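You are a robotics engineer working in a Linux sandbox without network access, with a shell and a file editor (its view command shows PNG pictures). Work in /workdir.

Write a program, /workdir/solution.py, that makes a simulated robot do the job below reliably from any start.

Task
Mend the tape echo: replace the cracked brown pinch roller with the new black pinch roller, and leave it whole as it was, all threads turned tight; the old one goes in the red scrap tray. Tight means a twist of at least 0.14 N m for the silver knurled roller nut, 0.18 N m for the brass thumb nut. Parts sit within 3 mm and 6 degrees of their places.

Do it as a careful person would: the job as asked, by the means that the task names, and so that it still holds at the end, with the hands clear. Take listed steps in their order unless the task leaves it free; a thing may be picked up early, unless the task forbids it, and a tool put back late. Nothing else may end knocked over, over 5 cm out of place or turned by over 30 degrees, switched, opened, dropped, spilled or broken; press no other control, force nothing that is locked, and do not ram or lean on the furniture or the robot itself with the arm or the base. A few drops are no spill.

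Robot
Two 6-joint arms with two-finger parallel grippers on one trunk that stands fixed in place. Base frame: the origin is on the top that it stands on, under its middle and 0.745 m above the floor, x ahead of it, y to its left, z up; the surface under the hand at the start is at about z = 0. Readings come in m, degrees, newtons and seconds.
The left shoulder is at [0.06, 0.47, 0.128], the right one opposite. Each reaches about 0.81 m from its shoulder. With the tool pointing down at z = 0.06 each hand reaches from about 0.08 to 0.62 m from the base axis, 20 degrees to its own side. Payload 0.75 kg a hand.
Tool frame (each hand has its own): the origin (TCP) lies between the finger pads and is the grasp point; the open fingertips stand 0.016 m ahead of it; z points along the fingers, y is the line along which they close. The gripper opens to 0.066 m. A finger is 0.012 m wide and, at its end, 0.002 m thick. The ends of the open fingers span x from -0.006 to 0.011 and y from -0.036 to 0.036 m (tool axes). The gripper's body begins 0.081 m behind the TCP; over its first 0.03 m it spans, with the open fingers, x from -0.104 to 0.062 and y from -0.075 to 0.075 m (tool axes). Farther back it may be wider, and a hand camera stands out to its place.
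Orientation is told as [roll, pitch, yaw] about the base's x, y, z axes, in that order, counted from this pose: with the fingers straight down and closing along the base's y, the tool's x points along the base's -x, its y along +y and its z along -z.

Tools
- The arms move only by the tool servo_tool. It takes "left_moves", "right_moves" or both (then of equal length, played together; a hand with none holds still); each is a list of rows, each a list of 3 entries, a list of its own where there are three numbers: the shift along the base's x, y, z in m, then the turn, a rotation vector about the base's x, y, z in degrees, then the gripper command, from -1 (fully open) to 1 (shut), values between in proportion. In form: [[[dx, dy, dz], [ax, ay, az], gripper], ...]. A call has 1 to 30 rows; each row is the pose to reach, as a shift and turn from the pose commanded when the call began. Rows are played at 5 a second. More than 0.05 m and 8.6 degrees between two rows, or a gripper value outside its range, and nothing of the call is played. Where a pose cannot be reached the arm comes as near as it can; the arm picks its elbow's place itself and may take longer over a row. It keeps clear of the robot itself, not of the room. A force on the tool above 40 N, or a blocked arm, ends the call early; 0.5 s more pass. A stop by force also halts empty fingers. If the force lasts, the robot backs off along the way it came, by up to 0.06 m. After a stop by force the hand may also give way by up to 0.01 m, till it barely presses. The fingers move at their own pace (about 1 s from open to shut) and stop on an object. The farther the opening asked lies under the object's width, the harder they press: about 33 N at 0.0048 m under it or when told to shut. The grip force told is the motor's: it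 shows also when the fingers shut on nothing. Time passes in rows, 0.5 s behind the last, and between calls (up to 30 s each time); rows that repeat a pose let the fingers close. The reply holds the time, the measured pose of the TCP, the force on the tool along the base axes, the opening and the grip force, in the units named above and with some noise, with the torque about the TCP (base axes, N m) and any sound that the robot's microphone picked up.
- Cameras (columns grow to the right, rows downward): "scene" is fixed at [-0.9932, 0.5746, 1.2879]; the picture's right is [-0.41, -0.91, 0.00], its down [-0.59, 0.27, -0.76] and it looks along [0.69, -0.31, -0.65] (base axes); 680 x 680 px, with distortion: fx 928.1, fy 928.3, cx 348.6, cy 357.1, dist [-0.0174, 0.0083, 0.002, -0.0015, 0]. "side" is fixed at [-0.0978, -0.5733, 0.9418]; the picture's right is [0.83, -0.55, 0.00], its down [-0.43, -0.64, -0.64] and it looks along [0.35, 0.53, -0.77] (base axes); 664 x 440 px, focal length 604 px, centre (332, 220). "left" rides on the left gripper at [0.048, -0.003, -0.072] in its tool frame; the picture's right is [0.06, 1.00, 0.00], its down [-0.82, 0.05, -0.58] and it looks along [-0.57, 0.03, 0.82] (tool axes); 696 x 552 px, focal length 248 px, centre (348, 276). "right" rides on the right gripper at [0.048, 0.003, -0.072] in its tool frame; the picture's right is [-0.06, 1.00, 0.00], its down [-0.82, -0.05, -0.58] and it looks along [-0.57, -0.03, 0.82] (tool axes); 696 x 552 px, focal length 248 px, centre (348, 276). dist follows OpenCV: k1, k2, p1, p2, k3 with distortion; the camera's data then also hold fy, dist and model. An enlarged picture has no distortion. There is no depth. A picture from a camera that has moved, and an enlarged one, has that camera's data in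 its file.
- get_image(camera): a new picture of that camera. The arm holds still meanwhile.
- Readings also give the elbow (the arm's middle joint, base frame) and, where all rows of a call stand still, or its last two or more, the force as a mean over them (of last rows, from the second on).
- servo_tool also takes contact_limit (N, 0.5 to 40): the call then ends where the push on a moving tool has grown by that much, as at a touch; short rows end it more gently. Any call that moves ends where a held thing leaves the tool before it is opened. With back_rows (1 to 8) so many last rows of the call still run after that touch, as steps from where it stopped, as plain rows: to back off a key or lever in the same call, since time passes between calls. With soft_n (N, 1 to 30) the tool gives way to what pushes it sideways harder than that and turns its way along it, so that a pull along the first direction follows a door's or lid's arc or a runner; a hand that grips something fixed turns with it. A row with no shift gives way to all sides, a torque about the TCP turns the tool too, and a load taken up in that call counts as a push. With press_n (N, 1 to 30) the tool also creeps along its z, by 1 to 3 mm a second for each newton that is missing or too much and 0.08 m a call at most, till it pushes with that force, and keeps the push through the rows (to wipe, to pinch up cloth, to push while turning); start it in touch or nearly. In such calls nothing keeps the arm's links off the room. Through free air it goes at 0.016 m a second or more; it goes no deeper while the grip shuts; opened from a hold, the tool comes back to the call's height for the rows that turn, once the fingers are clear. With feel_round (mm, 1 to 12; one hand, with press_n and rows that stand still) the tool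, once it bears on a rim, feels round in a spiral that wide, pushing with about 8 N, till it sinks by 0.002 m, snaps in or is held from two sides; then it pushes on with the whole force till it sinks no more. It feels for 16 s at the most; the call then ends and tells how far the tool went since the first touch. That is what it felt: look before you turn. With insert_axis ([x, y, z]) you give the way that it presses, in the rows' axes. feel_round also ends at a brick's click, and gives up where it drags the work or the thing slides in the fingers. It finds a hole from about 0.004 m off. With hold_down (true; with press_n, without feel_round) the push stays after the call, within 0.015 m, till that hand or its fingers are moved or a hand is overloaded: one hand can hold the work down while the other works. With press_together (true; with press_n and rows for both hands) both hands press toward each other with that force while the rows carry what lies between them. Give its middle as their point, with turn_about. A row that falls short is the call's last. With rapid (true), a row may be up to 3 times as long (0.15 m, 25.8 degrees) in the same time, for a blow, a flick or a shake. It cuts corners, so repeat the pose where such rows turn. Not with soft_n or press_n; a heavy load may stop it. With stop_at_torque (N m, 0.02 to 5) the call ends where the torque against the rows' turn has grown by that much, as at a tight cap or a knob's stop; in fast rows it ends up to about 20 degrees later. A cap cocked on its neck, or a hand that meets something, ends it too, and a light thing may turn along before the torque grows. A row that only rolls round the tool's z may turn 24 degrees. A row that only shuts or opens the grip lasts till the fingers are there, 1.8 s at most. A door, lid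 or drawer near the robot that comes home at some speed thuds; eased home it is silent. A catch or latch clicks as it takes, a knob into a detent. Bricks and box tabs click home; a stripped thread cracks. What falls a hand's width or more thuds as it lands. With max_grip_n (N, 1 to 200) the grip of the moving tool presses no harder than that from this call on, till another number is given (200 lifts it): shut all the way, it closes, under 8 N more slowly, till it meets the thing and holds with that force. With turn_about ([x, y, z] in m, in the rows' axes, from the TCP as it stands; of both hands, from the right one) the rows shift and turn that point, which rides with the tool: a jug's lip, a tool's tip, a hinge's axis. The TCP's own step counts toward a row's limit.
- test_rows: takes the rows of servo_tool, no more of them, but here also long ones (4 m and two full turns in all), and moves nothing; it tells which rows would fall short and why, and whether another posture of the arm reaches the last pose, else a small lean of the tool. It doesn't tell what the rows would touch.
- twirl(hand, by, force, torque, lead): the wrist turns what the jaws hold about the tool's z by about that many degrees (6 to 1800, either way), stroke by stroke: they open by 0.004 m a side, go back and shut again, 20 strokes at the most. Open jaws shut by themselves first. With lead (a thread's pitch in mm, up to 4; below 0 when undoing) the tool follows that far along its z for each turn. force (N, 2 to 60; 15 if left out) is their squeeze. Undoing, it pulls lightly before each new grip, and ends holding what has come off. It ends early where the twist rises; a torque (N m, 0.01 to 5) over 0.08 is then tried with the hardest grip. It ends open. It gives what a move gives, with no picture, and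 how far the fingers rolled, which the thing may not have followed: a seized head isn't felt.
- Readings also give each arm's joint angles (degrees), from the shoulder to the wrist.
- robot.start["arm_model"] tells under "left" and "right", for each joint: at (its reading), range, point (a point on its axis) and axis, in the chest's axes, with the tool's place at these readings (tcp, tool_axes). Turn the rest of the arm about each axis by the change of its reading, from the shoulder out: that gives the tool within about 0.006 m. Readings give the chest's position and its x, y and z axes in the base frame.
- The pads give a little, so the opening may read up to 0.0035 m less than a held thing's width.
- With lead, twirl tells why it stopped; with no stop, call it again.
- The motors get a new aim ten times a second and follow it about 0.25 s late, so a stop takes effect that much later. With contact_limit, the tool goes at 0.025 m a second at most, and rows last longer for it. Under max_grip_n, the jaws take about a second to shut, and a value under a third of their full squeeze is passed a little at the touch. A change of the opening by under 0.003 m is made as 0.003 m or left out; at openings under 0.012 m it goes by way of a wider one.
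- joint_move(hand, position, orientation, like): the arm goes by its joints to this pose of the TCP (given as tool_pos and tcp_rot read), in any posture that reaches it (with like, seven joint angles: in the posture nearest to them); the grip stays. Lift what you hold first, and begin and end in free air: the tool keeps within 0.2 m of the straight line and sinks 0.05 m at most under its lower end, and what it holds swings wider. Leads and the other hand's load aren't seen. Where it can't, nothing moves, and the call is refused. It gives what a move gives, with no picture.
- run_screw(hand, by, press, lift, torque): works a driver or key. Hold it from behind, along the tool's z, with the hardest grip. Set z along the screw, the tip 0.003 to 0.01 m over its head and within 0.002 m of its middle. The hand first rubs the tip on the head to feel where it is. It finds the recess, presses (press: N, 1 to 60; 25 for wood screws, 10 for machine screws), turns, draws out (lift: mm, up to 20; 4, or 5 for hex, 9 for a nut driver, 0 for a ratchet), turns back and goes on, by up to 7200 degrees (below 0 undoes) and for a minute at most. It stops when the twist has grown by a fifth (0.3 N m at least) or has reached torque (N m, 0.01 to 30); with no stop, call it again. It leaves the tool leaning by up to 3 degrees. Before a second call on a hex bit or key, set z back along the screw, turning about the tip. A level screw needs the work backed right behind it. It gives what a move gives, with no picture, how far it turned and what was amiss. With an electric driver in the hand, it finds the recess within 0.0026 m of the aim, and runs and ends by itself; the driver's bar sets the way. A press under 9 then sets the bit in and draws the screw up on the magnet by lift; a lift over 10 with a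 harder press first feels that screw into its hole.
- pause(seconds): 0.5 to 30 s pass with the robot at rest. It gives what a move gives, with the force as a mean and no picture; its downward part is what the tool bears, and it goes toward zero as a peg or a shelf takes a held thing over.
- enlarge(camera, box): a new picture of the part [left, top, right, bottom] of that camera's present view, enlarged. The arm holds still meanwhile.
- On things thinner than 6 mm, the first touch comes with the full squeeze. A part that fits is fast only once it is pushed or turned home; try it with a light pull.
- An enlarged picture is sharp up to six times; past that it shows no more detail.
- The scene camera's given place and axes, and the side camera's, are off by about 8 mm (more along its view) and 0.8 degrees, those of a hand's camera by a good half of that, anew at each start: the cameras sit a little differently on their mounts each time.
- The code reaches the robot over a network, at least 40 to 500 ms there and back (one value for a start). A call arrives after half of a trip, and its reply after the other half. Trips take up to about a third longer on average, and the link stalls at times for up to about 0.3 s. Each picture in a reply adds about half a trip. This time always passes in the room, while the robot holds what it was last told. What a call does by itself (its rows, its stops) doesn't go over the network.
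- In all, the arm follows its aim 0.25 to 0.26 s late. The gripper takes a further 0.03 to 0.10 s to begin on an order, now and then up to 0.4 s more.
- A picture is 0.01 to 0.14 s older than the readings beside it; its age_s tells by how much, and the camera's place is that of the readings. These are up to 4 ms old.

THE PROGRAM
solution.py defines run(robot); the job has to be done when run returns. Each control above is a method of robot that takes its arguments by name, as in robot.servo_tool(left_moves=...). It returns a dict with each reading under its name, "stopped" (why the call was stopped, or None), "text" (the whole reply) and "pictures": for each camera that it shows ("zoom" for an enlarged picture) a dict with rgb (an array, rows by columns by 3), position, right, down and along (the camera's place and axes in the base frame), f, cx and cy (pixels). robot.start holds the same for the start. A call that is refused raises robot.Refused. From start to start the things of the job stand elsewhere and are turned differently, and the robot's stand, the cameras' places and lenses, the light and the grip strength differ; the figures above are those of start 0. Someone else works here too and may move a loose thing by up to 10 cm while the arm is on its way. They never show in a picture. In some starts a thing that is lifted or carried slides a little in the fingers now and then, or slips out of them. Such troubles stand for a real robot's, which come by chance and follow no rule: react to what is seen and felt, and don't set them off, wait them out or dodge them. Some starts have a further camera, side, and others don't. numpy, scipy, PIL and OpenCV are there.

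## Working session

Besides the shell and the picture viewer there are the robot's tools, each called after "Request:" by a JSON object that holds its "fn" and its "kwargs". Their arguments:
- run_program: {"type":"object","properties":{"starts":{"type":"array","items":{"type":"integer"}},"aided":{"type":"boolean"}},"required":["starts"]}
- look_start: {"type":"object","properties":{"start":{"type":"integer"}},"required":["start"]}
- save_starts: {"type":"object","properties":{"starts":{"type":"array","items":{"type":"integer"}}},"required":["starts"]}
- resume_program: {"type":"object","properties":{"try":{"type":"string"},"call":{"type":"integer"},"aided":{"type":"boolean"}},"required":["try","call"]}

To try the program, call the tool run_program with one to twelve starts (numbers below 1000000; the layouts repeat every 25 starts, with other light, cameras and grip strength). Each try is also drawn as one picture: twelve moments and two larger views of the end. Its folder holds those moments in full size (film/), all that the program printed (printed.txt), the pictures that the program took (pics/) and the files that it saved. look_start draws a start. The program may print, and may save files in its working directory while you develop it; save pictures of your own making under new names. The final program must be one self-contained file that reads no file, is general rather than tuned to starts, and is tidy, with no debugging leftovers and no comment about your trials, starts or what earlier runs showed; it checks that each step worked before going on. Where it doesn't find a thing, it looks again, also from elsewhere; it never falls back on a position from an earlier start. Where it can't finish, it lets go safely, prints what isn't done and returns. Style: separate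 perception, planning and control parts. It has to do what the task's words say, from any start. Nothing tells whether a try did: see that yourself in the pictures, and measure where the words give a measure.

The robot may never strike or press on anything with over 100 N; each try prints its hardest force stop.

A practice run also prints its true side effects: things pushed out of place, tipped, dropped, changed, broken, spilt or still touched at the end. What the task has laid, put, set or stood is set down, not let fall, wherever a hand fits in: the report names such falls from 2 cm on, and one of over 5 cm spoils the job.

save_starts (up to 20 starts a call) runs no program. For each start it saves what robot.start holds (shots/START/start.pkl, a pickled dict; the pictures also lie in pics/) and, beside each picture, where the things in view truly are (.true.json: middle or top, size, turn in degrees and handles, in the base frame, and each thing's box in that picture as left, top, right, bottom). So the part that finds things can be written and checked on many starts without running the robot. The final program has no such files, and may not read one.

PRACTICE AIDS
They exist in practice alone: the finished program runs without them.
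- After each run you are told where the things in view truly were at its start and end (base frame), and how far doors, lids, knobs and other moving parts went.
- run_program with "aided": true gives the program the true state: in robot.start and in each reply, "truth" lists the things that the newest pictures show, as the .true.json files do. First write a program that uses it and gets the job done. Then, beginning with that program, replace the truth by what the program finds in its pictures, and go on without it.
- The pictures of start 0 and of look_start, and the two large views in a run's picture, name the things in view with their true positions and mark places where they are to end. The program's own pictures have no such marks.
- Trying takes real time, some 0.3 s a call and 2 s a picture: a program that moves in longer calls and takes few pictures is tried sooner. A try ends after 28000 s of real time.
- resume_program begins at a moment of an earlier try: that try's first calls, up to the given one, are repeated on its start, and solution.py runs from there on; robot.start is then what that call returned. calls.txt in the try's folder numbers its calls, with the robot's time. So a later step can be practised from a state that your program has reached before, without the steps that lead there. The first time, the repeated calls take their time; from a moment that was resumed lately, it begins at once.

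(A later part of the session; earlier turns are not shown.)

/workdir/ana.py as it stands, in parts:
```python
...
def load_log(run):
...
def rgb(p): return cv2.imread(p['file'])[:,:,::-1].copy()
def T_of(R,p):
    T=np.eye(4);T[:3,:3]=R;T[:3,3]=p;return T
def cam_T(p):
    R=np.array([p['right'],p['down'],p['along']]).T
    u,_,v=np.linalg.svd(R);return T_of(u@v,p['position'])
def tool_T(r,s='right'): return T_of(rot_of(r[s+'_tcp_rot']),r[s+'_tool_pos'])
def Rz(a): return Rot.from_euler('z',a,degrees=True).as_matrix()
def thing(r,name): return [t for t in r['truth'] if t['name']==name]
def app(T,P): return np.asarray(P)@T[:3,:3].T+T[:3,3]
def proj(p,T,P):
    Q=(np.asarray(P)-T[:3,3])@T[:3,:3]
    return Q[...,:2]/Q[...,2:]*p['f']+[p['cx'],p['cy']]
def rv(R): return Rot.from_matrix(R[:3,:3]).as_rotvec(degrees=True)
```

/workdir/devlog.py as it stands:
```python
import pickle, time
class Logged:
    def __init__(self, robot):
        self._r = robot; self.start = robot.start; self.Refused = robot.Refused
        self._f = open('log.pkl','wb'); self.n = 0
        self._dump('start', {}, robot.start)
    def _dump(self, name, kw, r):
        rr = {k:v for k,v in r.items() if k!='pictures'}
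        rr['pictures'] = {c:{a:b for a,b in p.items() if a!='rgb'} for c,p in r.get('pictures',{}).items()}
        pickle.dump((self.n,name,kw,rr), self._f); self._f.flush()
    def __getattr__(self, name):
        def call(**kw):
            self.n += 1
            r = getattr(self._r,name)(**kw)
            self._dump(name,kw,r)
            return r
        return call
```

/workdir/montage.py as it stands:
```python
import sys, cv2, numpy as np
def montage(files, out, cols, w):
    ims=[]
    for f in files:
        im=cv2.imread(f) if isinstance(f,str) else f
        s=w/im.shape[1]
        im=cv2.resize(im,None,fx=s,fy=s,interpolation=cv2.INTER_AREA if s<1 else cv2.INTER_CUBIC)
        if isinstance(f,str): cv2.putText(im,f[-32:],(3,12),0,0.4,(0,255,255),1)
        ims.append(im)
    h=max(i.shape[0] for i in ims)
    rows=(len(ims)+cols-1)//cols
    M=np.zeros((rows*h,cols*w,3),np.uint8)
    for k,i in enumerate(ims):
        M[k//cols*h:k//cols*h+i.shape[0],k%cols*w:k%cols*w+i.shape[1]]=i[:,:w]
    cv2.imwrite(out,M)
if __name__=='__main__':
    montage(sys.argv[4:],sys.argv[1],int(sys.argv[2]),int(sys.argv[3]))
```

View /workdir/tmp/m1.png

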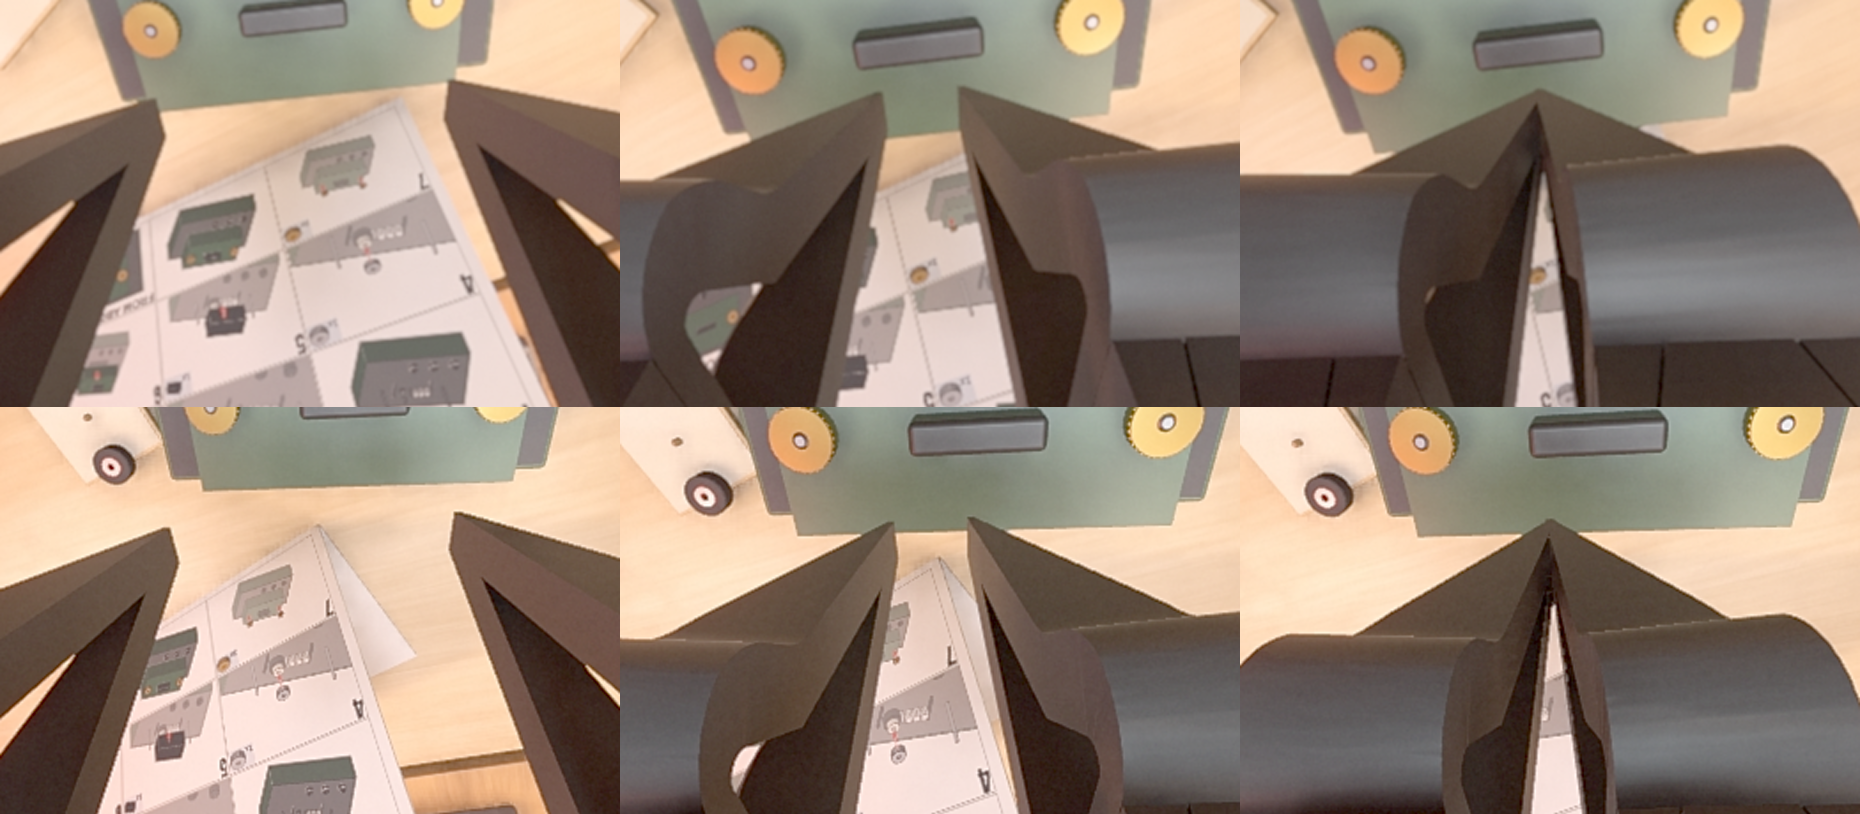

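```bash
cd /workdir; cat > fit0.py <<'EOF'
from ana import *
def seg(a,b,step=0.004,trim=0.003):
    a=np.array(a,float);b=np.array(b,float);L=np.linalg.norm(b-a);t=(b-a)/L
    s=np.linspace(trim,L-trim,max(2,int(L/step)))
    return np.hstack([a+s[:,None]*t,np.tile(t,(len(s),1))])
def rect(x0,x1,y0,y1,z,step=0.004):
    c=[(x0,y0,z),(x1,y0,z),(x1,y1,z),(x0,y1,z)]
    return [seg(c[i],c[(i+1)%4],step) for i in range(4)]
def circle(c,r,n=24):
    a=np.arange(n)*2*np.pi/n
    return np.stack([c[0]+r*np.cos(a),c[1]+r*np.sin(a),np.full(n,c[2]),-np.sin(a),np.cos(a),0*a],1)
def hidden(P,eye,boxes):
    h=np.zeros(len(P),bool);d=eye-P
    d=np.where(abs(d)<1e-9,1e-9,d)
    for lo,hi in boxes:
        a=(np.array(lo)-P)/d;b=(np.array(hi)-P)/d
        t0=np.minimum(a,b).max(1);t1=np.maximum(a,b).min(1)
        h|=(t0<t1)&(t0>0.01)&(t0<1)
    return h
def finger_mask(uv,w):
    u=uv[:,0]-348;v=uv[:,1];g=w/2*2480
    top=195+0.3*np.maximum(abs(u)-g-20,0); top=np.minimum(top,255)
    gap=abs(u)<(g-25+0.3*(v-240))
    return (v>top)&~gap
def edges(img,uv,n,reach):
    s=np.arange(-reach-1,reach+1.01,0.5);t=np.stack([-n[:,1],n[:,0]],1)
    pr=0
    for k in (-1.5,0,1.5):
        q=(uv+k*t)[:,None]+s[None,:,None]*n[:,None]
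        pr=pr+cv2.remap(img,q[...,0].astype(np.float32),q[...,1].astype(np.float32),cv2.INTER_CUBIC,borderMode=cv2.BORDER_REPLICATE)/3
    g=np.linalg.norm(pr[:,2:]-pr[:,:-2],axis=2);s=s[1:-1]
    pk=(g[:,1:-1]>=g[:,2:])&(g[:,1:-1]>g[:,:-2])
    sc=np.where(pk,np.sqrt(g[:,1:-1])*np.exp(-.5*(s[1:-1]/reach)**2),0)
    i=sc.argmax(1)+1;r=np.arange(len(uv))
    a,b,c=g[r,i-1],g[r,i],g[r,i+1]
    off=s[i]+0.5*np.clip(0.5*(a-c)/np.minimum(a-2*b+c,-1e-6),-1,1)
    return off,np.where(sc.max(1)>0,b,0)
def visible(p,C,M,boxes,w):
    Q=(M[:,:3]-C[:3,3])@C[:3,:3]
    uv=proj(p,C,M[:,:3]);ok=(Q[:,2]>0.02)&(uv[:,0]>4)&(uv[:,0]<692)&(uv[:,1]>4)&(uv[:,1]<540)
    ok&=~hidden(M[:,:3],C[:3,3],boxes)&~finger_mask(uv,w)
    t=proj(p,C,M[:,:3]+1e-4*M[:,3:6])-uv;t/=np.linalg.norm(t,axis=1)[:,None]+1e-12
    return ok,uv,np.stack([t[:,1],-t[:,0]],1)
def pert(C,x,piv):
    T=np.eye(4);T[:3,:3]=Rot.from_rotvec(x[3:]).as_matrix();T[:3,3]=piv-T[:3,:3]@piv+x[:3]
    return T@C
def coarse(p,img,C,M,boxes,w,R=40):
    g=cv2.GaussianBlur(img,(0,0),2.0);gx=cv2.Sobel(g,-1,1,0)/8;gy=cv2.Sobel(g,-1,0,1)/8
    ok,uv,n=visible(p,C,M,boxes,w);Q=(M[ok,:3]-C[:3,3])@C[:3,:3];n=n[ok]
    best=(-1,None)
    for a in np.radians(np.arange(-8,8.1,.6)):
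      for b in np.radians(np.arange(-8,8.1,.6)):
        for c in np.radians([-6,-4,-2,0,2,4,6]):
            Rr=Rot.from_rotvec([a,b,c]).as_matrix();q=Q@Rr;q=q[:,:2]/q[:,2:]*p['f']+[p['cx'],p['cy']]
            i=np.clip(np.round(q[:,1]).astype(int),0,551);j=np.clip(np.round(q[:,0]).astype(int),0,695)
            s=np.minimum(np.linalg.norm(gx[i,j]*n[:,:1]+gy[i,j]*n[:,1:],axis=1),6).sum()
            if s>best[0]: best=(s,Rr)
    C=C.copy();C[:3,:3]=C[:3,:3]@best[1];return C
def fit(p,img,C0,M,boxes,w,reaches=(12,8,5,3,2),st=0.02,sr=0.2):
    x=np.zeros(6);piv=app(C0,[0,0,.087]);W0=np.diag([1/st**2]*3+[1/sr**2]*3)
    for reach in reaches:
        C=pert(C0,x,piv);ok,uv,n=visible(p,C,M,boxes,w)
        idx=np.where(ok)[0];off,g=edges(img,uv[ok],n[ok],reach);k=g>3
        idx=idx[k];tg=uv[idx]+off[k,None]*n[idx];nn=n[idx];P=M[idx,:3]
        f=lambda x:((proj(p,pert(C0,x,piv),P)-tg)*nn).sum(1)
        for it in range(6):
            r=f(x);J=np.stack([(f(x+1e-6*e)-r)/1e-6 for e in np.eye(6)],1)
            s=max(0.5,reach*0.5*0.7**it);wt=1/(1+(r/s)**2)**2
            H=J.T@(J*wt[:,None])+W0;x=x-np.linalg.solve(H,J.T@(wt*r)+W0@x)
    r=f(x)
    return pert(C0,x,piv),idx,tg,nn,r,np.sqrt(np.diag(np.linalg.inv(H)))
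EOF
cat > t3.py <<'EOF'
from fit0 import *
from montage import montage
parts=rect(-.05,.05,-.093,.093,.125)+rect(-.109,.061,-.135,.135,.069)+[circle((0,s*.076,.136),.0135) for s in (-1,1)]
M=np.vstack(parts);lab=np.concatenate([[i]*len(x) for i,x in enumerate(parts)])
boxes=[((-.052,-.095,.07),(.052,.095,.1245)),((-.008,-.028,.125),(.008,.028,.148))]+[((-.015,s*.076-.015,.125),(.015,s*.076+.015,.1355)) for s in (-1,1)]
out={}
for run in ['runs/003_start6','runs/003_start0','runs/003_start10']:
    L=load_log(run)
    lid=thing(L[0][3],'green deck lid')[0]
    D=T_of(Rz(lid['yaw']+90),lid['centre'][:2]+[0])
    last=None;ims=[];E=None;out[run]=[]
    for n,name,kw,r in L:
        if 'right_tool_pos' in r: last=r
        if name=='get_image':
            p=r['pictures']['right'];Cr=np.linalg.inv(D)@cam_T(p);w=last['right_gripper_width']
            im=rgb(p);img=cv2.GaussianBlur(im.astype(np.float32),(0,0),0.7)
            C=coarse(p,img,Cr,M,boxes,w)
            C,idx,tg,nn,res,sd=fit(p,img,C,M,boxes,w)
            X=T_of(Rot.from_rotvec([-26.85,-28.5,90.15],degrees=True).as_matrix(),[.048,.003,-.0715])
            Tt=D@C@np.linalg.inv(X);Tr=D@Cr@np.linalg.inv(X)
            print(n,'dp',np.round((Tt-Tr)[:3,3]*1000,1),'dR',np.round(rv(Tt@np.linalg.inv(Tr)),1),len(idx),'inl %.2f'%np.mean(abs(res)<1),np.round(np.delete(last['right_joint angles'],2)))
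            out[run].append(dict(p=p,C=C,Cr=Cr,D=D,q=last['right_joint angles'],idx=idx,tg=tg,nn=nn,res=res,last=last))
            for q,e in zip(tg,res): cv2.circle(im,tuple(np.int32(q)),1,(0,255,0) if abs(e)<1 else (255,0,0),-1)
            ims.append(im[:,:,::-1])
    montage([ims[i] for i in (0,2,4,7,10,12)],'tmp/m_%s.png'%run[-2:],3,500)
pickle.dump((out,M,lab),open('tmp/fits.pkl','wb'))
EOF
python3 t3.py
```

```text
5 dp [4.7 6.1 1.2] dR [ 0.4 -0.6  2.5] 227 inl 0.81 [ 62.  -0.  76.  -0. 104.  39.]
10 dp [5.  6.  0.5] dR [ 0.4 -0.5  2.5] 206 inl 0.80 [61. -2. 88.  0. 94. 38.]
15 dp [4.8 6.3 0.2] dR [ 0.3 -0.3  2.6] 160 inl 0.83 [62. -2. 98.  0. 84. 38.]
18 dp [4.2 5.8 0.5] dR [ 1.1 -0.7  2.7] 170 inl 0.96 [70.  8. 85.  0. 87. 47.]
21 dp [ 3.9  6.4 -0.2] dR [ 1.3 -0.9  2.6] 123 inl 0.92 [70.  9. 91.  0. 80. 47.]
26 dp [4.  5.9 0.5] dR [ 1.1 -0.8  2.7] 170 inl 0.94 [70.  8. 85.  0. 87. 47.]
31 dp [ 3.8  6.6 -0.5] dR [-0.3 -1.   2.5] 170 inl 0.91 [ 50. -10. 106.  -0.  83.  27.]
36 dp [ 4.   6.3 -1.2] dR [-0.2 -0.8  2.6] 122 inl 0.87 [ 50.  -8. 112.   0.  77.  28.]
41 dp [ 4.   6.4 -0.6] dR [-0.3 -0.9  2.5] 175 inl 0.90 [ 50. -10. 106.   0.  84.  27.]
46 dp [4.7 6.7 0.1] dR [ 0.2 -0.2  2.6] 158 inl 0.83 [62. -1. 97.  0. 85. 38.]
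51 dp [ 9.  2. -0.] dR [ 0.5 -0.3  2.7] 173 inl 0.88 [61. -2. 94. -0. 88. 84.]
56 dp [-1.   7.5  0.2] dR [ 0.1 -0.5  2.5] 185 inl 0.89 [62. -2. 94. -0. 88. -6.]
61 dp [-4.6  3.6 -0.5] dR [ 0.1 -0.3  2.6] 146 inl 0.99 [ 62.  -2.  94.  -0.  88. -51.]
66 dp [5.1 5.9 0.4] dR [ 0.4 -0.4  2.6] 178 inl 0.85 [61. -2. 94.  0. 88. 39.]
71 dp [ 5.5  8.  -3.4] dR [0.5 0.5 2.2] 148 inl 0.98 [ 58.   4.  83.  12. 109.  37.]
76 dp [4.7 6.3 0.7] dR [ 0.4 -0.6  2.5] 209 inl 0.79 [62. -2. 88. -0. 94. 38.]
78 dp [4.5 5.7 0.7] dR [ 0.5 -0.6  2.5] 202 inl 0.79 [62. -2. 88. -0. 94. 38.]
80 dp [4.  5.7 0.9] dR [ 0.5 -0.8  2.5] 198 inl 0.78 [62. -2. 88. -0. 94. 38.]
82 dp [4.  5.7 0.8] dR [ 0.6 -0.9  2.5] 200 inl 0.78 [62. -2. 88. -0. 94. 38.]
84 dp [4.  5.4 1. ] dR [ 0.6 -0.9  2.5] 203 inl 0.75 [62. -2. 88. -0. 94. 38.]
5 dp [  2.4 -10.2   8.1] dR [-2.9  3.2  0.7] 291 inl 0.95 [ 72.  29.  32.  -0. 118.  87.]
10 dp [ 1.8 -9.5  8.1] dR [-2.8  3.5  0. ] 249 inl 0.89 [ 72.  23.  52.   0. 103.  87.]
15 dp [-3.6 -7.5  4.2] dR [-3.  -0.2 -0.6] 125 inl 0.78 [72. 22. 65.  0. 93. 87.]
20 dp [  4.2 -12.8   6.9] dR [-2.5  3.7  0.7] 187 inl 0.88 [ 72.  51.  12.   0. 116.  87.]
25 dp [  3.3 -11.    6.8] dR [-2.3  3.6  0. ] 153 inl 0.95 [ 72.  42.  36.   0. 101.  87.]
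30 dp [  4.2 -13.    6.9] dR [-2.5  3.8  0.7] 182 inl 0.87 [ 72.  51.  14.   0. 115.  87.]
35 dp [-0.  -8.   8.1] dR [-3.1  3.8 -1. ] 171 inl 0.96 [71.  6. 88.  0. 86. 86.]
40 dp [ 0.4 -8.8  8.1] dR [-2.9  4.1 -1.3] 129 inl 0.88 [71.  7. 94.  0. 80. 86.]
45 dp [ 0.1 -8.3  7.8] dR [-3.1  3.7 -0.9] 182 inl 0.97 [71.  6. 88.  0. 86. 86.]
50 dp [-3.5 -7.7  4.5] dR [-3.  -0.3 -0.6] 133 inl 0.80 [72. 22. 65.  0. 93. 87.]
55 dp [ 5.2 -7.9  7. ] dR [-2.5  3.9 -0.2] 183 inl 0.89 [ 72.  22.  60.  -0.  97. 132.]
60 dp [  1.4 -12.5   8. ] dR [-3.   3.7 -0.3] 199 inl 0.93 [72. 23. 61. -0. 97. 42.]
65 dp [-0.4 -9.8 -1. ] dR [-3.5 -0.6 -0.4] 127 inl 0.77 [72. 22. 60. -0. 97. -3.]
70 dp [  1.3 -11.4   7.9] dR [-2.3  3.6 -0.3] 198 inl 0.92 [72. 22. 61.  0. 97. 87.]
75 dp [ 4.9 -9.9 12.6] dR [-2.2  3.3  1.2] 162 inl 1.00 [ 67.  24.  55.  21. 103.  86.]
80 dp [  1.8 -10.1   7.4] dR [-2.7  3.5 -0. ] 239 inl 0.88 [ 72.  24.  53.   0. 104.  87.]
82 dp [  1.6 -10.1   8.3] dR [-2.7  3.5 -0. ] 238 inl 0.87 [ 72.  23.  53.   0. 103.  87.]
84 dp [  1.6 -10.3   8.1] dR [-2.6  3.5 -0. ] 231 inl 0.86 [ 72.  23.  53.  -0. 103.  87.]
86 dp [  1.5 -10.3   8.2] dR [-2.7  3.5 -0. ] 236 inl 0.84 [ 72.  23.  54.   0. 103.  87.]
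88 dp [  1.4 -10.6   8.2] dR [-2.6  3.5 -0. ] 248 inl 0.88 [ 72.  23.  54.   0. 103.  87.]
5 dp [-0.9  4.5 11.3] dR [ 3.2  1.8 -2. ] 271 inl 0.88 [ 40.   5.  70.   0. 105.  60.]
9 dp [-4.6  6.3 -1.5] dR [ 3.8 -1.2 -3.6] 141 inl 0.76 [40.  3. 82.  0. 95. 60.]
14 dp [0.9 4.6 2.2] dR [ 4.5  1.6 -3.1] 115 inl 0.86 [40.  2. 92.  0. 85. 60.]
19 dp [-2.4  3.2  8.8] dR [ 3.8  0.8 -2.7] 161 inl 0.88 [45. 17. 73. -0. 90. 65.]
24 dp [-0.2  3.3 10.2] dR [ 3.8  2.5 -3. ] 157 inl 0.87 [45. 17. 79.  0. 84. 65.]
29 dp [-2.9  2.8  6.4] dR [ 4.  -0.2 -2.8] 162 inl 0.81 [45. 17. 73.  0. 90. 65.]
34 dp [0.8 6.1 6.9] dR [ 2.6  1.5 -3.1] 144 inl 0.93 [ 33.  -9. 106.   0.  83.  53.]
39 dp [0.3 5.7 7.3] dR [ 2.4  1.1 -3.5] 126 inl 0.89 [ 33.  -8. 111.   0.  76.  53.]
44 dp [0.6 6.1 7.2] dR [ 2.6  1.5 -3.1] 141 inl 0.93 [ 33.  -9. 105.  -0.  83.  53.]
49 dp [ 0.4  9.6 -5.8] dR [ 4.6  1.3 -3.1] 106 inl 0.89 [40.  4. 91.  0. 85. 60.]
54 dp [0.6 0.6 9.1] dR [ 4.3  1.8 -2.9] 209 inl 0.90 [ 40.   3.  88.   0.  89. 105.]
59 dp [-2.   6.5  9.4] dR [ 2.6  2.4 -2.9] 212 inl 0.82 [40.  3. 88. -0. 89. 15.]
64 dp [-4.3  4.   9.6] dR [ 2.7  2.  -2.9] 153 inl 0.95 [ 40.   3.  88.  -0.  89. -30.]
69 dp [2.5 6.9 2.1] dR [ 4.   3.2 -3. ] 170 inl 0.79 [40.  3. 88.  0. 89. 60.]
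74 dp [ 4.1  4.9 11.1] dR [ 2.8  2.3 -2.7] 148 inl 0.99 [ 35.   7.  79.  17. 105.  58.]
79 dp [-4.4  5.  -2.4] dR [ 4.3 -1.2 -2.9] 147 inl 0.78 [40.  3. 82. -0. 95. 60.]
81 dp [-0.8  4.7 -2.6] dR [ 4.5  0.5 -2.9] 139 inl 0.86 [40.  3. 82. -0. 95. 60.]
83 dp [ 9.3  3.8 -5.3] dR [ 5.3  5.2 -2.8] 183 inl 0.84 [40.  3. 82.  0. 95. 60.]
85 dp [ 8.9  3.5 -5.1] dR [ 5.4  5.1 -2.8] 186 inl 0.82 [40.  3. 82.  0. 95. 60.]
87 dp [ 9.2  4.  -5.4] dR [ 5.3  5.2 -2.8] 191 inl 0.81 [40.  3. 82.  0. 95. 60.]
```

```bash
cd /workdir; sed -i 's/            C=coarse(p,img,Cr,M,boxes,w)/            C=coarse(p,img,Cr,M,boxes,w) if E is None else E@Cr/; s/^            X=T_of(Rot.from_rotvec(\[-26.85/            E=C@np.linalg.inv(Cr)\n&/' t3.py; python3 t3.py | sed -n '21,60p' | cut -c1-100
cat > t4.py <<'EOF'
from fit0 import *
from scipy.optimize import least_squares
out,M,lab=pickle.load(open('tmp/fits.pkl','rb'))
V=[v for r in out.values() for v in r[:16]]
def model(d):
    P=M[:,:3].copy()
    P[lab==0,1]-=d[0];P[lab==2,1]+=d[0];P[lab==1,0]+=d[1];P[lab==3,0]-=d[1]
    P[lab==4,1]-=d[2];P[lab==6,1]+=d[2];P[lab==5,0]+=d[3];P[lab==7,0]-=d[4];P[(lab>=4)&(lab<8),2]+=d[5]
    for k,s in ((8,-1),(9,1)):
        c=np.array([0,s*.076,.136]);P[lab==k]=c+(P[lab==k]-c)*(1+d[6]/.0135)+[d[7],s*d[8],d[9]]
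    return P
def res(x):
    P=model(x[:10]);o=[x[:10]*[1e5,1e2,1e2,1e2,1e2,1e2,1e2,1e2,1e2,1e2]]
    for i,v in enumerate(V):
        C=pert(v['C'],x[10+6*i:16+6*i],app(v['C'],[0,0,.087]))
        o.append(((proj(v['p'],C,P[v['idx']])-v['tg'])*v['nn']).sum(1))
    return np.concatenate(o)
from scipy.sparse import lil_matrix
N=len(res(np.zeros(10+6*len(V))));S=lil_matrix((N,10+6*len(V)));S[:,:10]=1;k=10
for i,v in enumerate(V): S[k:k+len(v['idx']),10+6*i:16+6*i]=1;k+=len(v['idx'])
s=least_squares(res,np.zeros(10+6*len(V)),loss='cauchy',f_scale=0.5,jac_sparsity=S,x_scale=1e-3,max_nfev=40)
print(np.round(s.x[:10]*1000,2))
r=s.fun[10:];l=np.concatenate([lab[v['idx']] for v in V])
for k in range(10): print(k,(l==k).sum(),np.round(np.percentile(r[l==k],[5,25,50,75,95]),2))
EOF
python3 t4.py
```

```text
5 dp [  2.4 -10.2   8.1] dR [-2.9  3.2  0.7] 291 inl 0.95 [ 72.  29.  32.  -0. 118.  87.]
10 dp [ 1.8 -9.6  8.1] dR [-2.8  3.5  0. ] 249 inl 0.90 [ 72.  23.  52.   0. 103.  87.]
15 dp [  1.3 -12.2   7.6] dR [-2.1  3.7 -0.5] 175 inl 0.95 [72. 22. 65.  0. 93. 87.]
20 dp [  4.2 -12.8   6.9] dR [-2.5  3.7  0.7] 187 inl 0.87 [ 72.  51.  12.   0. 116.  87.]
25 dp [  3.3 -11.    6.8] dR [-2.3  3.6  0. ] 153 inl 0.95 [ 72.  42.  36.   0. 101.  87.]
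30 dp [  4.2 -13.    6.9] dR [-2.5  3.8  0.7] 182 inl 0.87 [ 72.  51.  14.   0. 115.  87.]
35 dp [ 1.9 -9.6 14. ] dR [-1.8  4.8 -1. ] 148 inl 0.90 [71.  6. 88.  0. 86. 86.]
40 dp [ 0.4 -8.8  8.1] dR [-2.9  4.1 -1.3] 129 inl 0.88 [71.  7. 94.  0. 80. 86.]
45 dp [ 0.1 -8.3  7.8] dR [-3.1  3.8 -0.9] 182 inl 0.97 [71.  6. 88.  0. 86. 86.]
50 dp [  1.  -12.4   7.8] dR [-2.1  3.5 -0.5] 165 inl 0.95 [72. 22. 65.  0. 93. 87.]
55 dp [ 5.2 -7.9  7. ] dR [-2.5  3.9 -0.2] 183 inl 0.88 [ 72.  22.  60.  -0.  97. 132.]
60 dp [  1.4 -12.5   8. ] dR [-3.   3.7 -0.3] 199 inl 0.93 [72. 23. 61. -0. 97. 42.]
65 dp [  4.1 -17.    7.1] dR [-2.6  3.7 -0.3] 188 inl 0.96 [72. 22. 60. -0. 97. -3.]
70 dp [  1.2 -12.    7.9] dR [-2.2  3.6 -0.3] 191 inl 0.95 [72. 22. 61.  0. 97. 87.]
75 dp [ 4.9 -9.9 12.6] dR [-2.2  3.3  1.2] 162 inl 1.00 [ 67.  24.  55.  21. 103.  86.]
80 dp [  1.7 -10.2   7.4] dR [-2.7  3.5 -0. ] 239 inl 0.90 [ 72.  24.  53.   0. 104.  87.]
82 dp [  1.6 -10.1   8.3] dR [-2.7  3.5 -0. ] 238 inl 0.87 [ 72.  23.  53.   0. 103.  87.]
84 dp [  1.6 -10.3   8.1] dR [-2.7  3.5 -0. ] 231 inl 0.86 [ 72.  23.  53.  -0. 103.  87.]
86 dp [  1.5 -10.4   8.2] dR [-2.7  3.5 -0. ] 236 inl 0.85 [ 72.  23.  54.   0. 103.  87.]
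88 dp [  1.4 -10.6   8.2] dR [-2.6  3.5 -0. ] 248 inl 0.88 [ 72.  23.  54.   0. 103.  87.]
5 dp [-0.9  4.5 11.3] dR [ 3.2  1.8 -2. ] 271 inl 0.88 [ 40.   5.  70.   0. 105.  60.]
9 dp [-1.2  4.3 11.1] dR [ 3.4  1.7 -2.6] 252 inl 0.88 [40.  3. 82.  0. 95. 60.]
14 dp [-2.1  1.6 10.5] dR [ 4.1  1.6 -3.1] 190 inl 0.93 [40.  2. 92.  0. 85. 60.]
19 dp [0.4 3.  9.8] dR [ 3.7  2.5 -2.9] 210 inl 0.90 [45. 17. 73. -0. 90. 65.]
24 dp [-0.2  3.3 10.2] dR [ 3.8  2.5 -3. ] 157 inl 0.86 [45. 17. 79.  0. 84. 65.]
29 dp [0.5 3.1 9.7] dR [ 3.7  2.6 -2.9] 222 inl 0.73 [45. 17. 73.  0. 90. 65.]
34 dp [-7.9  9.1  4.7] dR [ 3.1  3.2 -3.5] 94 inl 0.82 [ 33.  -9. 106.   0.  83.  53.]
39 dp [-9.3  9.   6.7] dR [ 3.   2.6 -3.9] 60 inl 0.83 [ 33.  -8. 111.   0.  76.  53.]
44 dp [-8.   8.9 10.1] dR [ 3.5  2.6 -3.4] 104 inl 0.79 [ 33.  -9. 105.  -0.  83.  53.]
49 dp [-1.2  2.  10.4] dR [ 4.1  1.9 -3.1] 185 inl 0.96 [40.  4. 91.  0. 85. 60.]
54 dp [0.6 0.6 9.1] dR [ 4.3  1.8 -2.9] 209 inl 0.89 [ 40.   3.  88.   0.  89. 105.]
59 dp [-2.   6.5  9.4] dR [ 2.6  2.4 -2.9] 212 inl 0.83 [40.  3. 88. -0. 89. 15.]
64 dp [-4.4  4.   9.6] dR [ 2.7  2.  -2.9] 153 inl 0.95 [ 40.   3.  88.  -0.  89. -30.]
69 dp [-0.8  3.9 10.4] dR [ 3.6  1.9 -2.9] 208 inl 0.87 [40.  3. 88.  0. 89. 60.]
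74 dp [ 4.1  4.9 11.1] dR [ 2.8  2.3 -2.7] 148 inl 0.99 [ 35.   7.  79.  17. 105.  58.]
79 dp [4.9 2.5 7.8] dR [ 3.9  3.6 -2.6] 245 inl 0.78 [40.  3. 82. -0. 95. 60.]
81 dp [4.9 2.3 7.9] dR [ 3.9  3.6 -2.6] 242 inl 0.78 [40.  3. 82. -0. 95. 60.]
83 dp [5.  3.4 8.8] dR [ 3.7  3.6 -2.5] 238 inl 0.81 [40.  3. 82.  0. 95. 60.]
85 dp [4.2 2.7 9.6] dR [ 3.8  3.3 -2.6] 236 inl 0.81 [40.  3. 82.  0. 95. 60.]
87 dp [3.9 1.9 9.7] dR [ 4.   3.3 -2.6] 243 inl 0.81 [40.  3. 82.  0. 95. 60.]
[ 0.14  0.02  0.1  -0.45  0.11 -0.34  0.27  0.04  0.1   0.23]
0 441 [-0.41 -0.16 -0.02  0.51  1.45]
1 1121 [-0.41 -0.1   0.    0.12  0.46]
2 527 [-0.33 -0.14  0.01  0.51  1.16]
3 1684 [-0.36 -0.12 -0.01  0.1   0.43]
4 926 [-0.54 -0.1   0.01  0.09  0.26]
5 125 [-1.14 -0.73 -0.41  0.11  0.68]
6 1010 [-0.86 -0.12 -0.02  0.1   0.29]
7 1143 [-0.35 -0.08  0.01  0.08  0.25]
8 653 [-1.29 -0.44 -0.    0.46  1.14]
9 804 [-1.15 -0.34  0.01  0.42  1.19]
```

```bash
cd /workdir; cat >> fit0.py <<'EOF'
def anneal(p,img,C0,M,boxes,w,st=0.006,sr=0.04,N=600,seed=0):
    rng=np.random.default_rng(seed)
    ok,uv,n=visible(p,C0,M,boxes,w);piv=app(C0,[0,0,.087]);P=M[ok,:3]-piv;n=n[ok].astype(np.float32)
    sd=np.array([st]*3+[sr]*3);x=rng.normal(size=(N*4,6))*sd
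    for sig in (6,6,4,4,3,3,2,2,1.5,1.5):
        g=cv2.GaussianBlur(img,(0,0),1.0);gx=cv2.Sobel(g,-1,1,0)/8;gy=cv2.Sobel(g,-1,0,1)/8
        a=(gx*gx).sum(2);b=(gx*gy).sum(2);c=(gy*gy).sum(2);m=a+c;k=1/(m+9)
        S=cv2.GaussianBlur(np.dstack([(a-c)*k,2*b*k]),(0,0),sig*.7)*sig
        Rr=Rot.from_rotvec(x[:,3:]).as_matrix()
        Q=(np.einsum('kpi,kij->kpj',P[None]-x[:,None,:3],Rr)+piv-C0[:3,3])@C0[:3,:3]
        q=(Q[...,:2]/Q[...,2:]*p['f']+[p['cx'],p['cy']]).astype(np.float32)
        v=cv2.remap(S,q[...,0],q[...,1],cv2.INTER_LINEAR)
        sc=np.clip(v[...,0]*(n[:,0]**2-n[:,1]**2)+v[...,1]*2*n[:,0]*n[:,1],0,None).mean(1)-0.004*((x/sd)**2).sum(1)
        el=x[np.argsort(-sc)[:N//8]]
        x=el[rng.integers(len(el),size=N)]+0.5*(el[rng.integers(len(el),size=N)]-el[rng.integers(len(el),size=N)])+rng.normal(size=(N,6))*sd*0.02
        x[:len(el)]=el
    return pert(C0,el[0],piv)
EOF
sed -i 's/            C=coarse(p,img,Cr,M,boxes,w) if E is None else E@Cr/            C=coarse(p,img,Cr,M,boxes,w) if E is None else anneal(p,img,E@Cr,M,boxes,w,.004,.02)/; s/fit(p,img,C,M,boxes,w)/fit(p,img,C,M,boxes,w,(12,8,5,3,2) if E is None else (4,3,2))/' t3.py; time python3 t3.py | sed -n '41,60p' | cut -c1-100
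cat > t5.py <<'EOF'
from fit0 import *
from scipy.optimize import least_squares
out,M,lab=pickle.load(open('tmp/fits.pkl','rb'))
X0=T_of(Rot.from_rotvec([-26.85,-28.5,90.15],degrees=True).as_matrix(),[.048,.003,-.0715])
def se3(x): return T_of(Rot.from_rotvec(x[3:]).as_matrix(),x[:3])
for run,V in out.items():
    st=load_log(run)[0][3];am=st['arm_model']['right'];chest=np.array(st['chest position'])
    def fk(q):
        T=np.eye(4);pts=[];ax=[]
        for j in (0,1,3,4,5,6):
            a=np.array(am['axis'][j]);a/=np.linalg.norm(a);c=np.array(am['point'][j])+chest
            pts.append(app(T,c));ax.append(T[:3,:3]@a)
            R=Rot.from_rotvec(a*np.radians(q[j]-am['at'][j])).as_matrix();T=T@T_of(R,c-R@c)
        return T@T_of(np.array(am['tool_axes']).T,np.array(am['tcp'])+chest),np.array(pts),np.array(ax)
    for v in V:
        v['Tr']=v['D']@v['Cr']@np.linalg.inv(X0);v['T'],v['pts'],v['ax']=fk(v['q'])
        pts,ax=v['pts'],v['ax'];tcp=v['T'][:3,3]
        ms=[((pts[1]+pts[2])/2,.8,1),((pts[2]+pts[4])/2,.8,2),((pts[4]+tcp)/2,.9,5)]
        v['tau']=np.array([sum(ax[j]@np.cross(c-pts[j],[0,0,-9.8*m]) for c,m,k in ms if k>=j) for j in range(6)])
        v['F']=np.array(v['last']['right_ft_force']);v['Mo']=np.array(v['last']['right_moment'])
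        v['tf']=np.array([ax[j]@(np.cross(tcp-pts[j],v['F'])+v['Mo']) for j in range(6)])
    print(run,'fk vs read mm',np.round(np.abs([(v['T']-v['Tr'])[:3,3] for v in V]).max(0)*1000,1))
    for name,use in (('const',0),('offs',1),('offs+grav',2),('offs+grav+fric',3)):
        def res(x,prior=True):
            o=[]
            for v in V:
                dq=(x[12:18] if use>0 else 0*x[:6])+(x[18:24]*v['tau'] if use>1 else 0)+(x[24:30]*v['tf'] if use>2 else 0)
                E=np.eye(4)
                for j in range(6):
                    R=Rot.from_rotvec(v['ax'][j]*dq[j]).as_matrix();E=E@T_of(R,v['pts'][j]-R@v['pts'][j])
                Tp=se3(x[:6])@E@v['Tr']@se3(x[6:12]);Tm=v['D']@v['C']@np.linalg.inv(X0)
                o.append(np.r_[(Tp-Tm)[:3,3]*1000,rv(Tp@np.linalg.inv(Tm))*2])
            if not prior: return np.array(o)
            return np.r_[np.ravel(o),x[:3]/.004,x[3:6]/.02 if use else x[3:6],x[6:9]/.01,x[9:12]/.015,x[12:18]/.1,x[18:30]/.03]
        s=least_squares(res,np.zeros(30),loss='soft_l1');r=res(s.x,False)
        print(' ',name,'rms',np.round(np.sqrt((r**2).mean(0))/[1,1,1,2,2,2],2),'base',np.round(s.x[:3]*1e3,1),np.round(np.degrees(s.x[3:6]),1),'cam',np.round(s.x[6:9]*1e3,1),np.round(np.degrees(s.x[9:12]),1))
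        if use: print('      off',np.round(np.degrees(s.x[12:18]),1),'c',np.round(np.degrees(s.x[18:24]),2),np.round(np.degrees(s.x[24:30]),2))
EOF
python3 t5.py
```

```text
5 dp [-0.9  4.5 11.3] dR [ 3.2  1.8 -2. ] 271 inl 0.88 [ 40.   5.  70.   0. 105.  60.]
9 dp [-1.2  4.4 11.1] dR [ 3.4  1.7 -2.6] 252 inl 0.88 [40.  3. 82.  0. 95. 60.]
14 dp [-2.2  1.5 10.5] dR [ 4.1  1.6 -3.1] 190 inl 0.92 [40.  2. 92.  0. 85. 60.]
19 dp [0.3 3.  9.8] dR [ 3.7  2.5 -2.9] 211 inl 0.90 [45. 17. 73. -0. 90. 65.]
24 dp [-0.2  3.3 10.2] dR [ 3.8  2.5 -3. ] 157 inl 0.87 [45. 17. 79.  0. 84. 65.]
29 dp [0.5 3.1 9.7] dR [ 3.7  2.6 -2.9] 221 inl 0.73 [45. 17. 73.  0. 90. 65.]
34 dp [-0.6  6.7  9.6] dR [ 2.9  1.5 -3.3] 193 inl 0.92 [ 33.  -9. 106.   0.  83.  53.]
39 dp [0.  6.  9.7] dR [ 3.1  1.9 -3.7] 145 inl 0.83 [ 33.  -8. 111.   0.  76.  53.]
44 dp [-0.8  6.6  9.9] dR [ 2.9  1.5 -3.3] 192 inl 0.91 [ 33.  -9. 105.  -0.  83.  53.]
49 dp [-1.2  2.  10.4] dR [ 4.1  1.9 -3.1] 184 inl 0.95 [40.  4. 91.  0. 85. 60.]
54 dp [0.6 0.6 9.1] dR [ 4.3  1.8 -2.9] 209 inl 0.90 [ 40.   3.  88.   0.  89. 105.]
59 dp [-2.1  6.4  9.4] dR [ 2.6  2.4 -2.9] 212 inl 0.82 [40.  3. 88. -0. 89. 15.]
64 dp [-4.3  4.   9.6] dR [ 2.7  2.  -2.9] 153 inl 0.95 [ 40.   3.  88.  -0.  89. -30.]
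69 dp [-0.8  3.9 10.4] dR [ 3.6  1.9 -2.9] 208 inl 0.87 [40.  3. 88.  0. 89. 60.]
74 dp [ 4.1  4.9 11.1] dR [ 2.8  2.3 -2.7] 148 inl 0.99 [ 35.   7.  79.  17. 105.  58.]
79 dp [-1.8  4.3 10.9] dR [ 3.4  1.6 -2.6] 251 inl 0.87 [40.  3. 82. -0. 95. 60.]
81 dp [-1.9  4.1 11. ] dR [ 3.4  1.6 -2.6] 246 inl 0.87 [40.  3. 82. -0. 95. 60.]
83 dp [-2.   4.5 11.1] dR [ 3.3  1.6 -2.5] 249 inl 0.85 [40.  3. 82.  0. 95. 60.]
85 dp [-1.9  4.3 11.2] dR [ 3.4  1.6 -2.5] 247 inl 0.86 [40.  3. 82.  0. 95. 60.]
87 dp [-1.6  5.1 11. ] dR [ 3.2  1.7 -2.5] 253 inl 0.86 [40.  3. 82.  0. 95. 60.]
runs/003_start6 fk vs read mm [0.9 1.2 0.6]
  const rms [0.58 0.49 0.6  0.46 0.28 0.08] base [ 1.4  0.5 -4.1] [ 0.4 -0.3  0.2] cam [-5.6  4.2 -4.2] [ 0.1 -0.3 -2.3]
  offs rms [0.46 0.53 0.56 0.34 0.31 0.07] base [-0.1  1.  -3.5] [0.1 0.3 0. ] cam [-5.7  4.  -4.5] [-0.2  0.  -0. ]
      off [ 0.4 -0.6  0.6 -0.8 -0.6 -2.1] c [0. 0. 0. 0. 0. 0.] [0. 0. 0. 0. 0. 0.]
  offs+grav rms [0.46 0.46 0.5  0.36 0.3  0.07] base [ 0.1  1.6 -3.5] [0.1 0.3 0.2] cam [-5.7  4.  -4.7] [-0.2  0.  -0. ]
      off [ 0.4 -1.   2.1 -0.8 -0.6 -1.9] c [-0.    0.06 -0.34 -0.58  0.58 -0.  ] [0. 0. 0. 0. 0. 0.]
  offs+grav+fric rms [0.4  0.43 0.47 0.36 0.3  0.08] base [ 0.1  1.6 -3.5] [0.  0.3 0.2] cam [-5.7  4.  -4.5] [-0.2 -0.  -0. ]
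      off [ 0.4 -1.   1.9 -0.8 -0.7 -1.9] c [-0.    0.04 -0.25 -0.54  0.5   0.  ] [ 0.18 -0.09  0.05 -0.15 -0.1   0.06]
runs/003_start0 fk vs read mm [0.8 1.  2. ]
  const rms [1.14 1.13 0.93 0.58 1.17 0.52] base [ 1.6 -7.9  5.8] [-0.5  1.4 -1.9] cam [ 4.7  0.7 -6.5] [ 2.5  1.6 -1.7]
  offs rms [0.63 0.92 0.58 0.35 0.5  0.06] base [ 1.4 -3.1  0.7] [-0.3 -0.2  0.7] cam [ 4.7  1.  -4.4] [ 0.   0.1 -0. ]
      off [-2.3  0.3 -0.7  2.9  3.8 -0.8] c [0. 0. 0. 0. 0. 0.] [0. 0. 0. 0. 0. 0.]
  offs+grav rms [0.64 0.89 0.62 0.32 0.51 0.06] base [ 1.4 -4.6  1.2] [-0.4 -0.2  0.6] cam [ 4.7  1.  -4.1] [ 0.   0.1 -0. ]
      off [-2.3  0.7 -1.6  2.9  3.7 -0.9] c [-0.   -0.04  0.22  0.16 -0.17 -0.  ] [0. 0. 0. 0. 0. 0.]
  offs+grav+fric rms [0.65 0.84 0.56 0.33 0.5  0.05] base [ 1.5 -4.3  1.1] [-0.4 -0.2  0.6] cam [ 4.8  1.  -3.4] [ 0.1  0.1 -0. ]
      off [-2.3  0.6 -2.1  2.9  3.8 -0.9] c [ 0.   -0.03  0.32  0.09 -0.1  -0.  ] [-0.08 -0.03  0.05  0.38  0.01 -0.02]
runs/003_start10 fk vs read mm [0.5 0.7 0.8]
  const rms [0.85 1.45 0.96 0.91 0.63 0.39] base [ 0.2 10.2  1. ] [ 0.9  0.  -0.7] cam [ -0.9   2.6 -13.1] [-1.7  2.5  2.1]
  offs rms [0.67 1.09 0.73 0.4  0.28 0.06] base [-0.2 -1.4 -2.4] [-0.3  0.1 -0.3] cam [-1.1  2.6 -8.5] [-0.1  0.6  0. ]
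      off [-1.  -0.5 -0.   3.5 -0.7  1.5] c [0. 0. 0. 0. 0. 0.] [0. 0. 0. 0. 0. 0.]
  offs+grav rms [0.64 1.06 0.72 0.41 0.29 0.06] base [-0.1 -1.5 -2.1] [-0.3  0.1 -0.2] cam [-1.1  2.5 -7.8] [-0.1  0.6  0. ]
      off [-1.  -0.7 -0.8  3.4 -0.7  1.5] c [-0.    0.01  0.24  0.17  0.84  0.  ] [0. 0. 0. 0. 0. 0.]
  offs+grav+fric rms [0.59 1.03 0.59 0.41 0.25 0.07] base [-0.4 -2.  -1.7] [-0.4  0.2 -0.4] cam [-1.3  2.8 -8.2] [-0.1  0.6  0. ]
      off [-1.  -0.2 -1.6  3.5 -0.8  1.4] c [ 0.   -0.04  0.43  0.19  0.42  0.  ] [ 0.11 -0.21  0.04  0.11 -0.08  0.07]
real	0m29.202s
user	0m28.864s
sys	0m0.729s
```

```bash
cd /workdir
cat > t6.py <<'EOF'
from fit0 import *
X0=T_of(Rot.from_rotvec([-26.85,-28.5,90.15],degrees=True).as_matrix(),[.048,.003,-.0715])
L=load_log('runs/003_start10');P=[r['pictures']['right'] for n,name,kw,r in L if name=='get_image']
im=rgb(P[0])[200:330,180:510,::-1];im=cv2.resize(im,None,fx=5,fy=5,interpolation=cv2.INTER_CUBIC)
im=np.uint8(255*(im/255.)**0.6)
for u in range(180,510,20): cv2.putText(im,str(u),((u-180)*5,12),0,.4,(255,0,0));cv2.line(im,((u-180)*5+2,0),((u-180)*5+2,650),(255,0,0),1)
for v in range(200,330,20): cv2.putText(im,str(v),(0,(v-200)*5+12),0,.4,(255,0,0));cv2.line(im,(0,(v-200)*5+2),(1650,(v-200)*5+2),(255,0,0),1)
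cv2.imwrite('tmp/m1.png',im)
import pickle
for i in (0,6,10,15):
    s=pickle.load(open(f'shots/{i}/start.pkl','rb'))
    for h in ('left','right'):
        X=np.linalg.inv(tool_T(s,h))@cam_T(s['pictures'][h]);print(i,h,X[:3,3],rv(X))
EOF
python3 t6.py
```

```text
0 left [ 0.0474 -0.0034 -0.0717] [-28.0485 -26.3667  83.6647]
0 right [ 0.0482  0.0031 -0.0714] [-26.7973 -28.4711  90.2413]
6 left [ 0.0483 -0.0031 -0.072 ] [-28.027  -26.3856  83.5492]
6 right [ 0.0475  0.0036 -0.0714] [-26.8052 -28.5071  90.1367]
10 left [ 0.0472 -0.0032 -0.0719] [-28.0628 -26.4126  83.5561]
10 right [ 0.0482  0.003  -0.0714] [-26.9154 -28.4775  90.1232]
15 left [ 0.0475 -0.0025 -0.0718] [-28.0545 -26.455   83.7221]
15 right [ 0.0475  0.0026 -0.0717] [-26.8852 -28.4998  90.2977]
```

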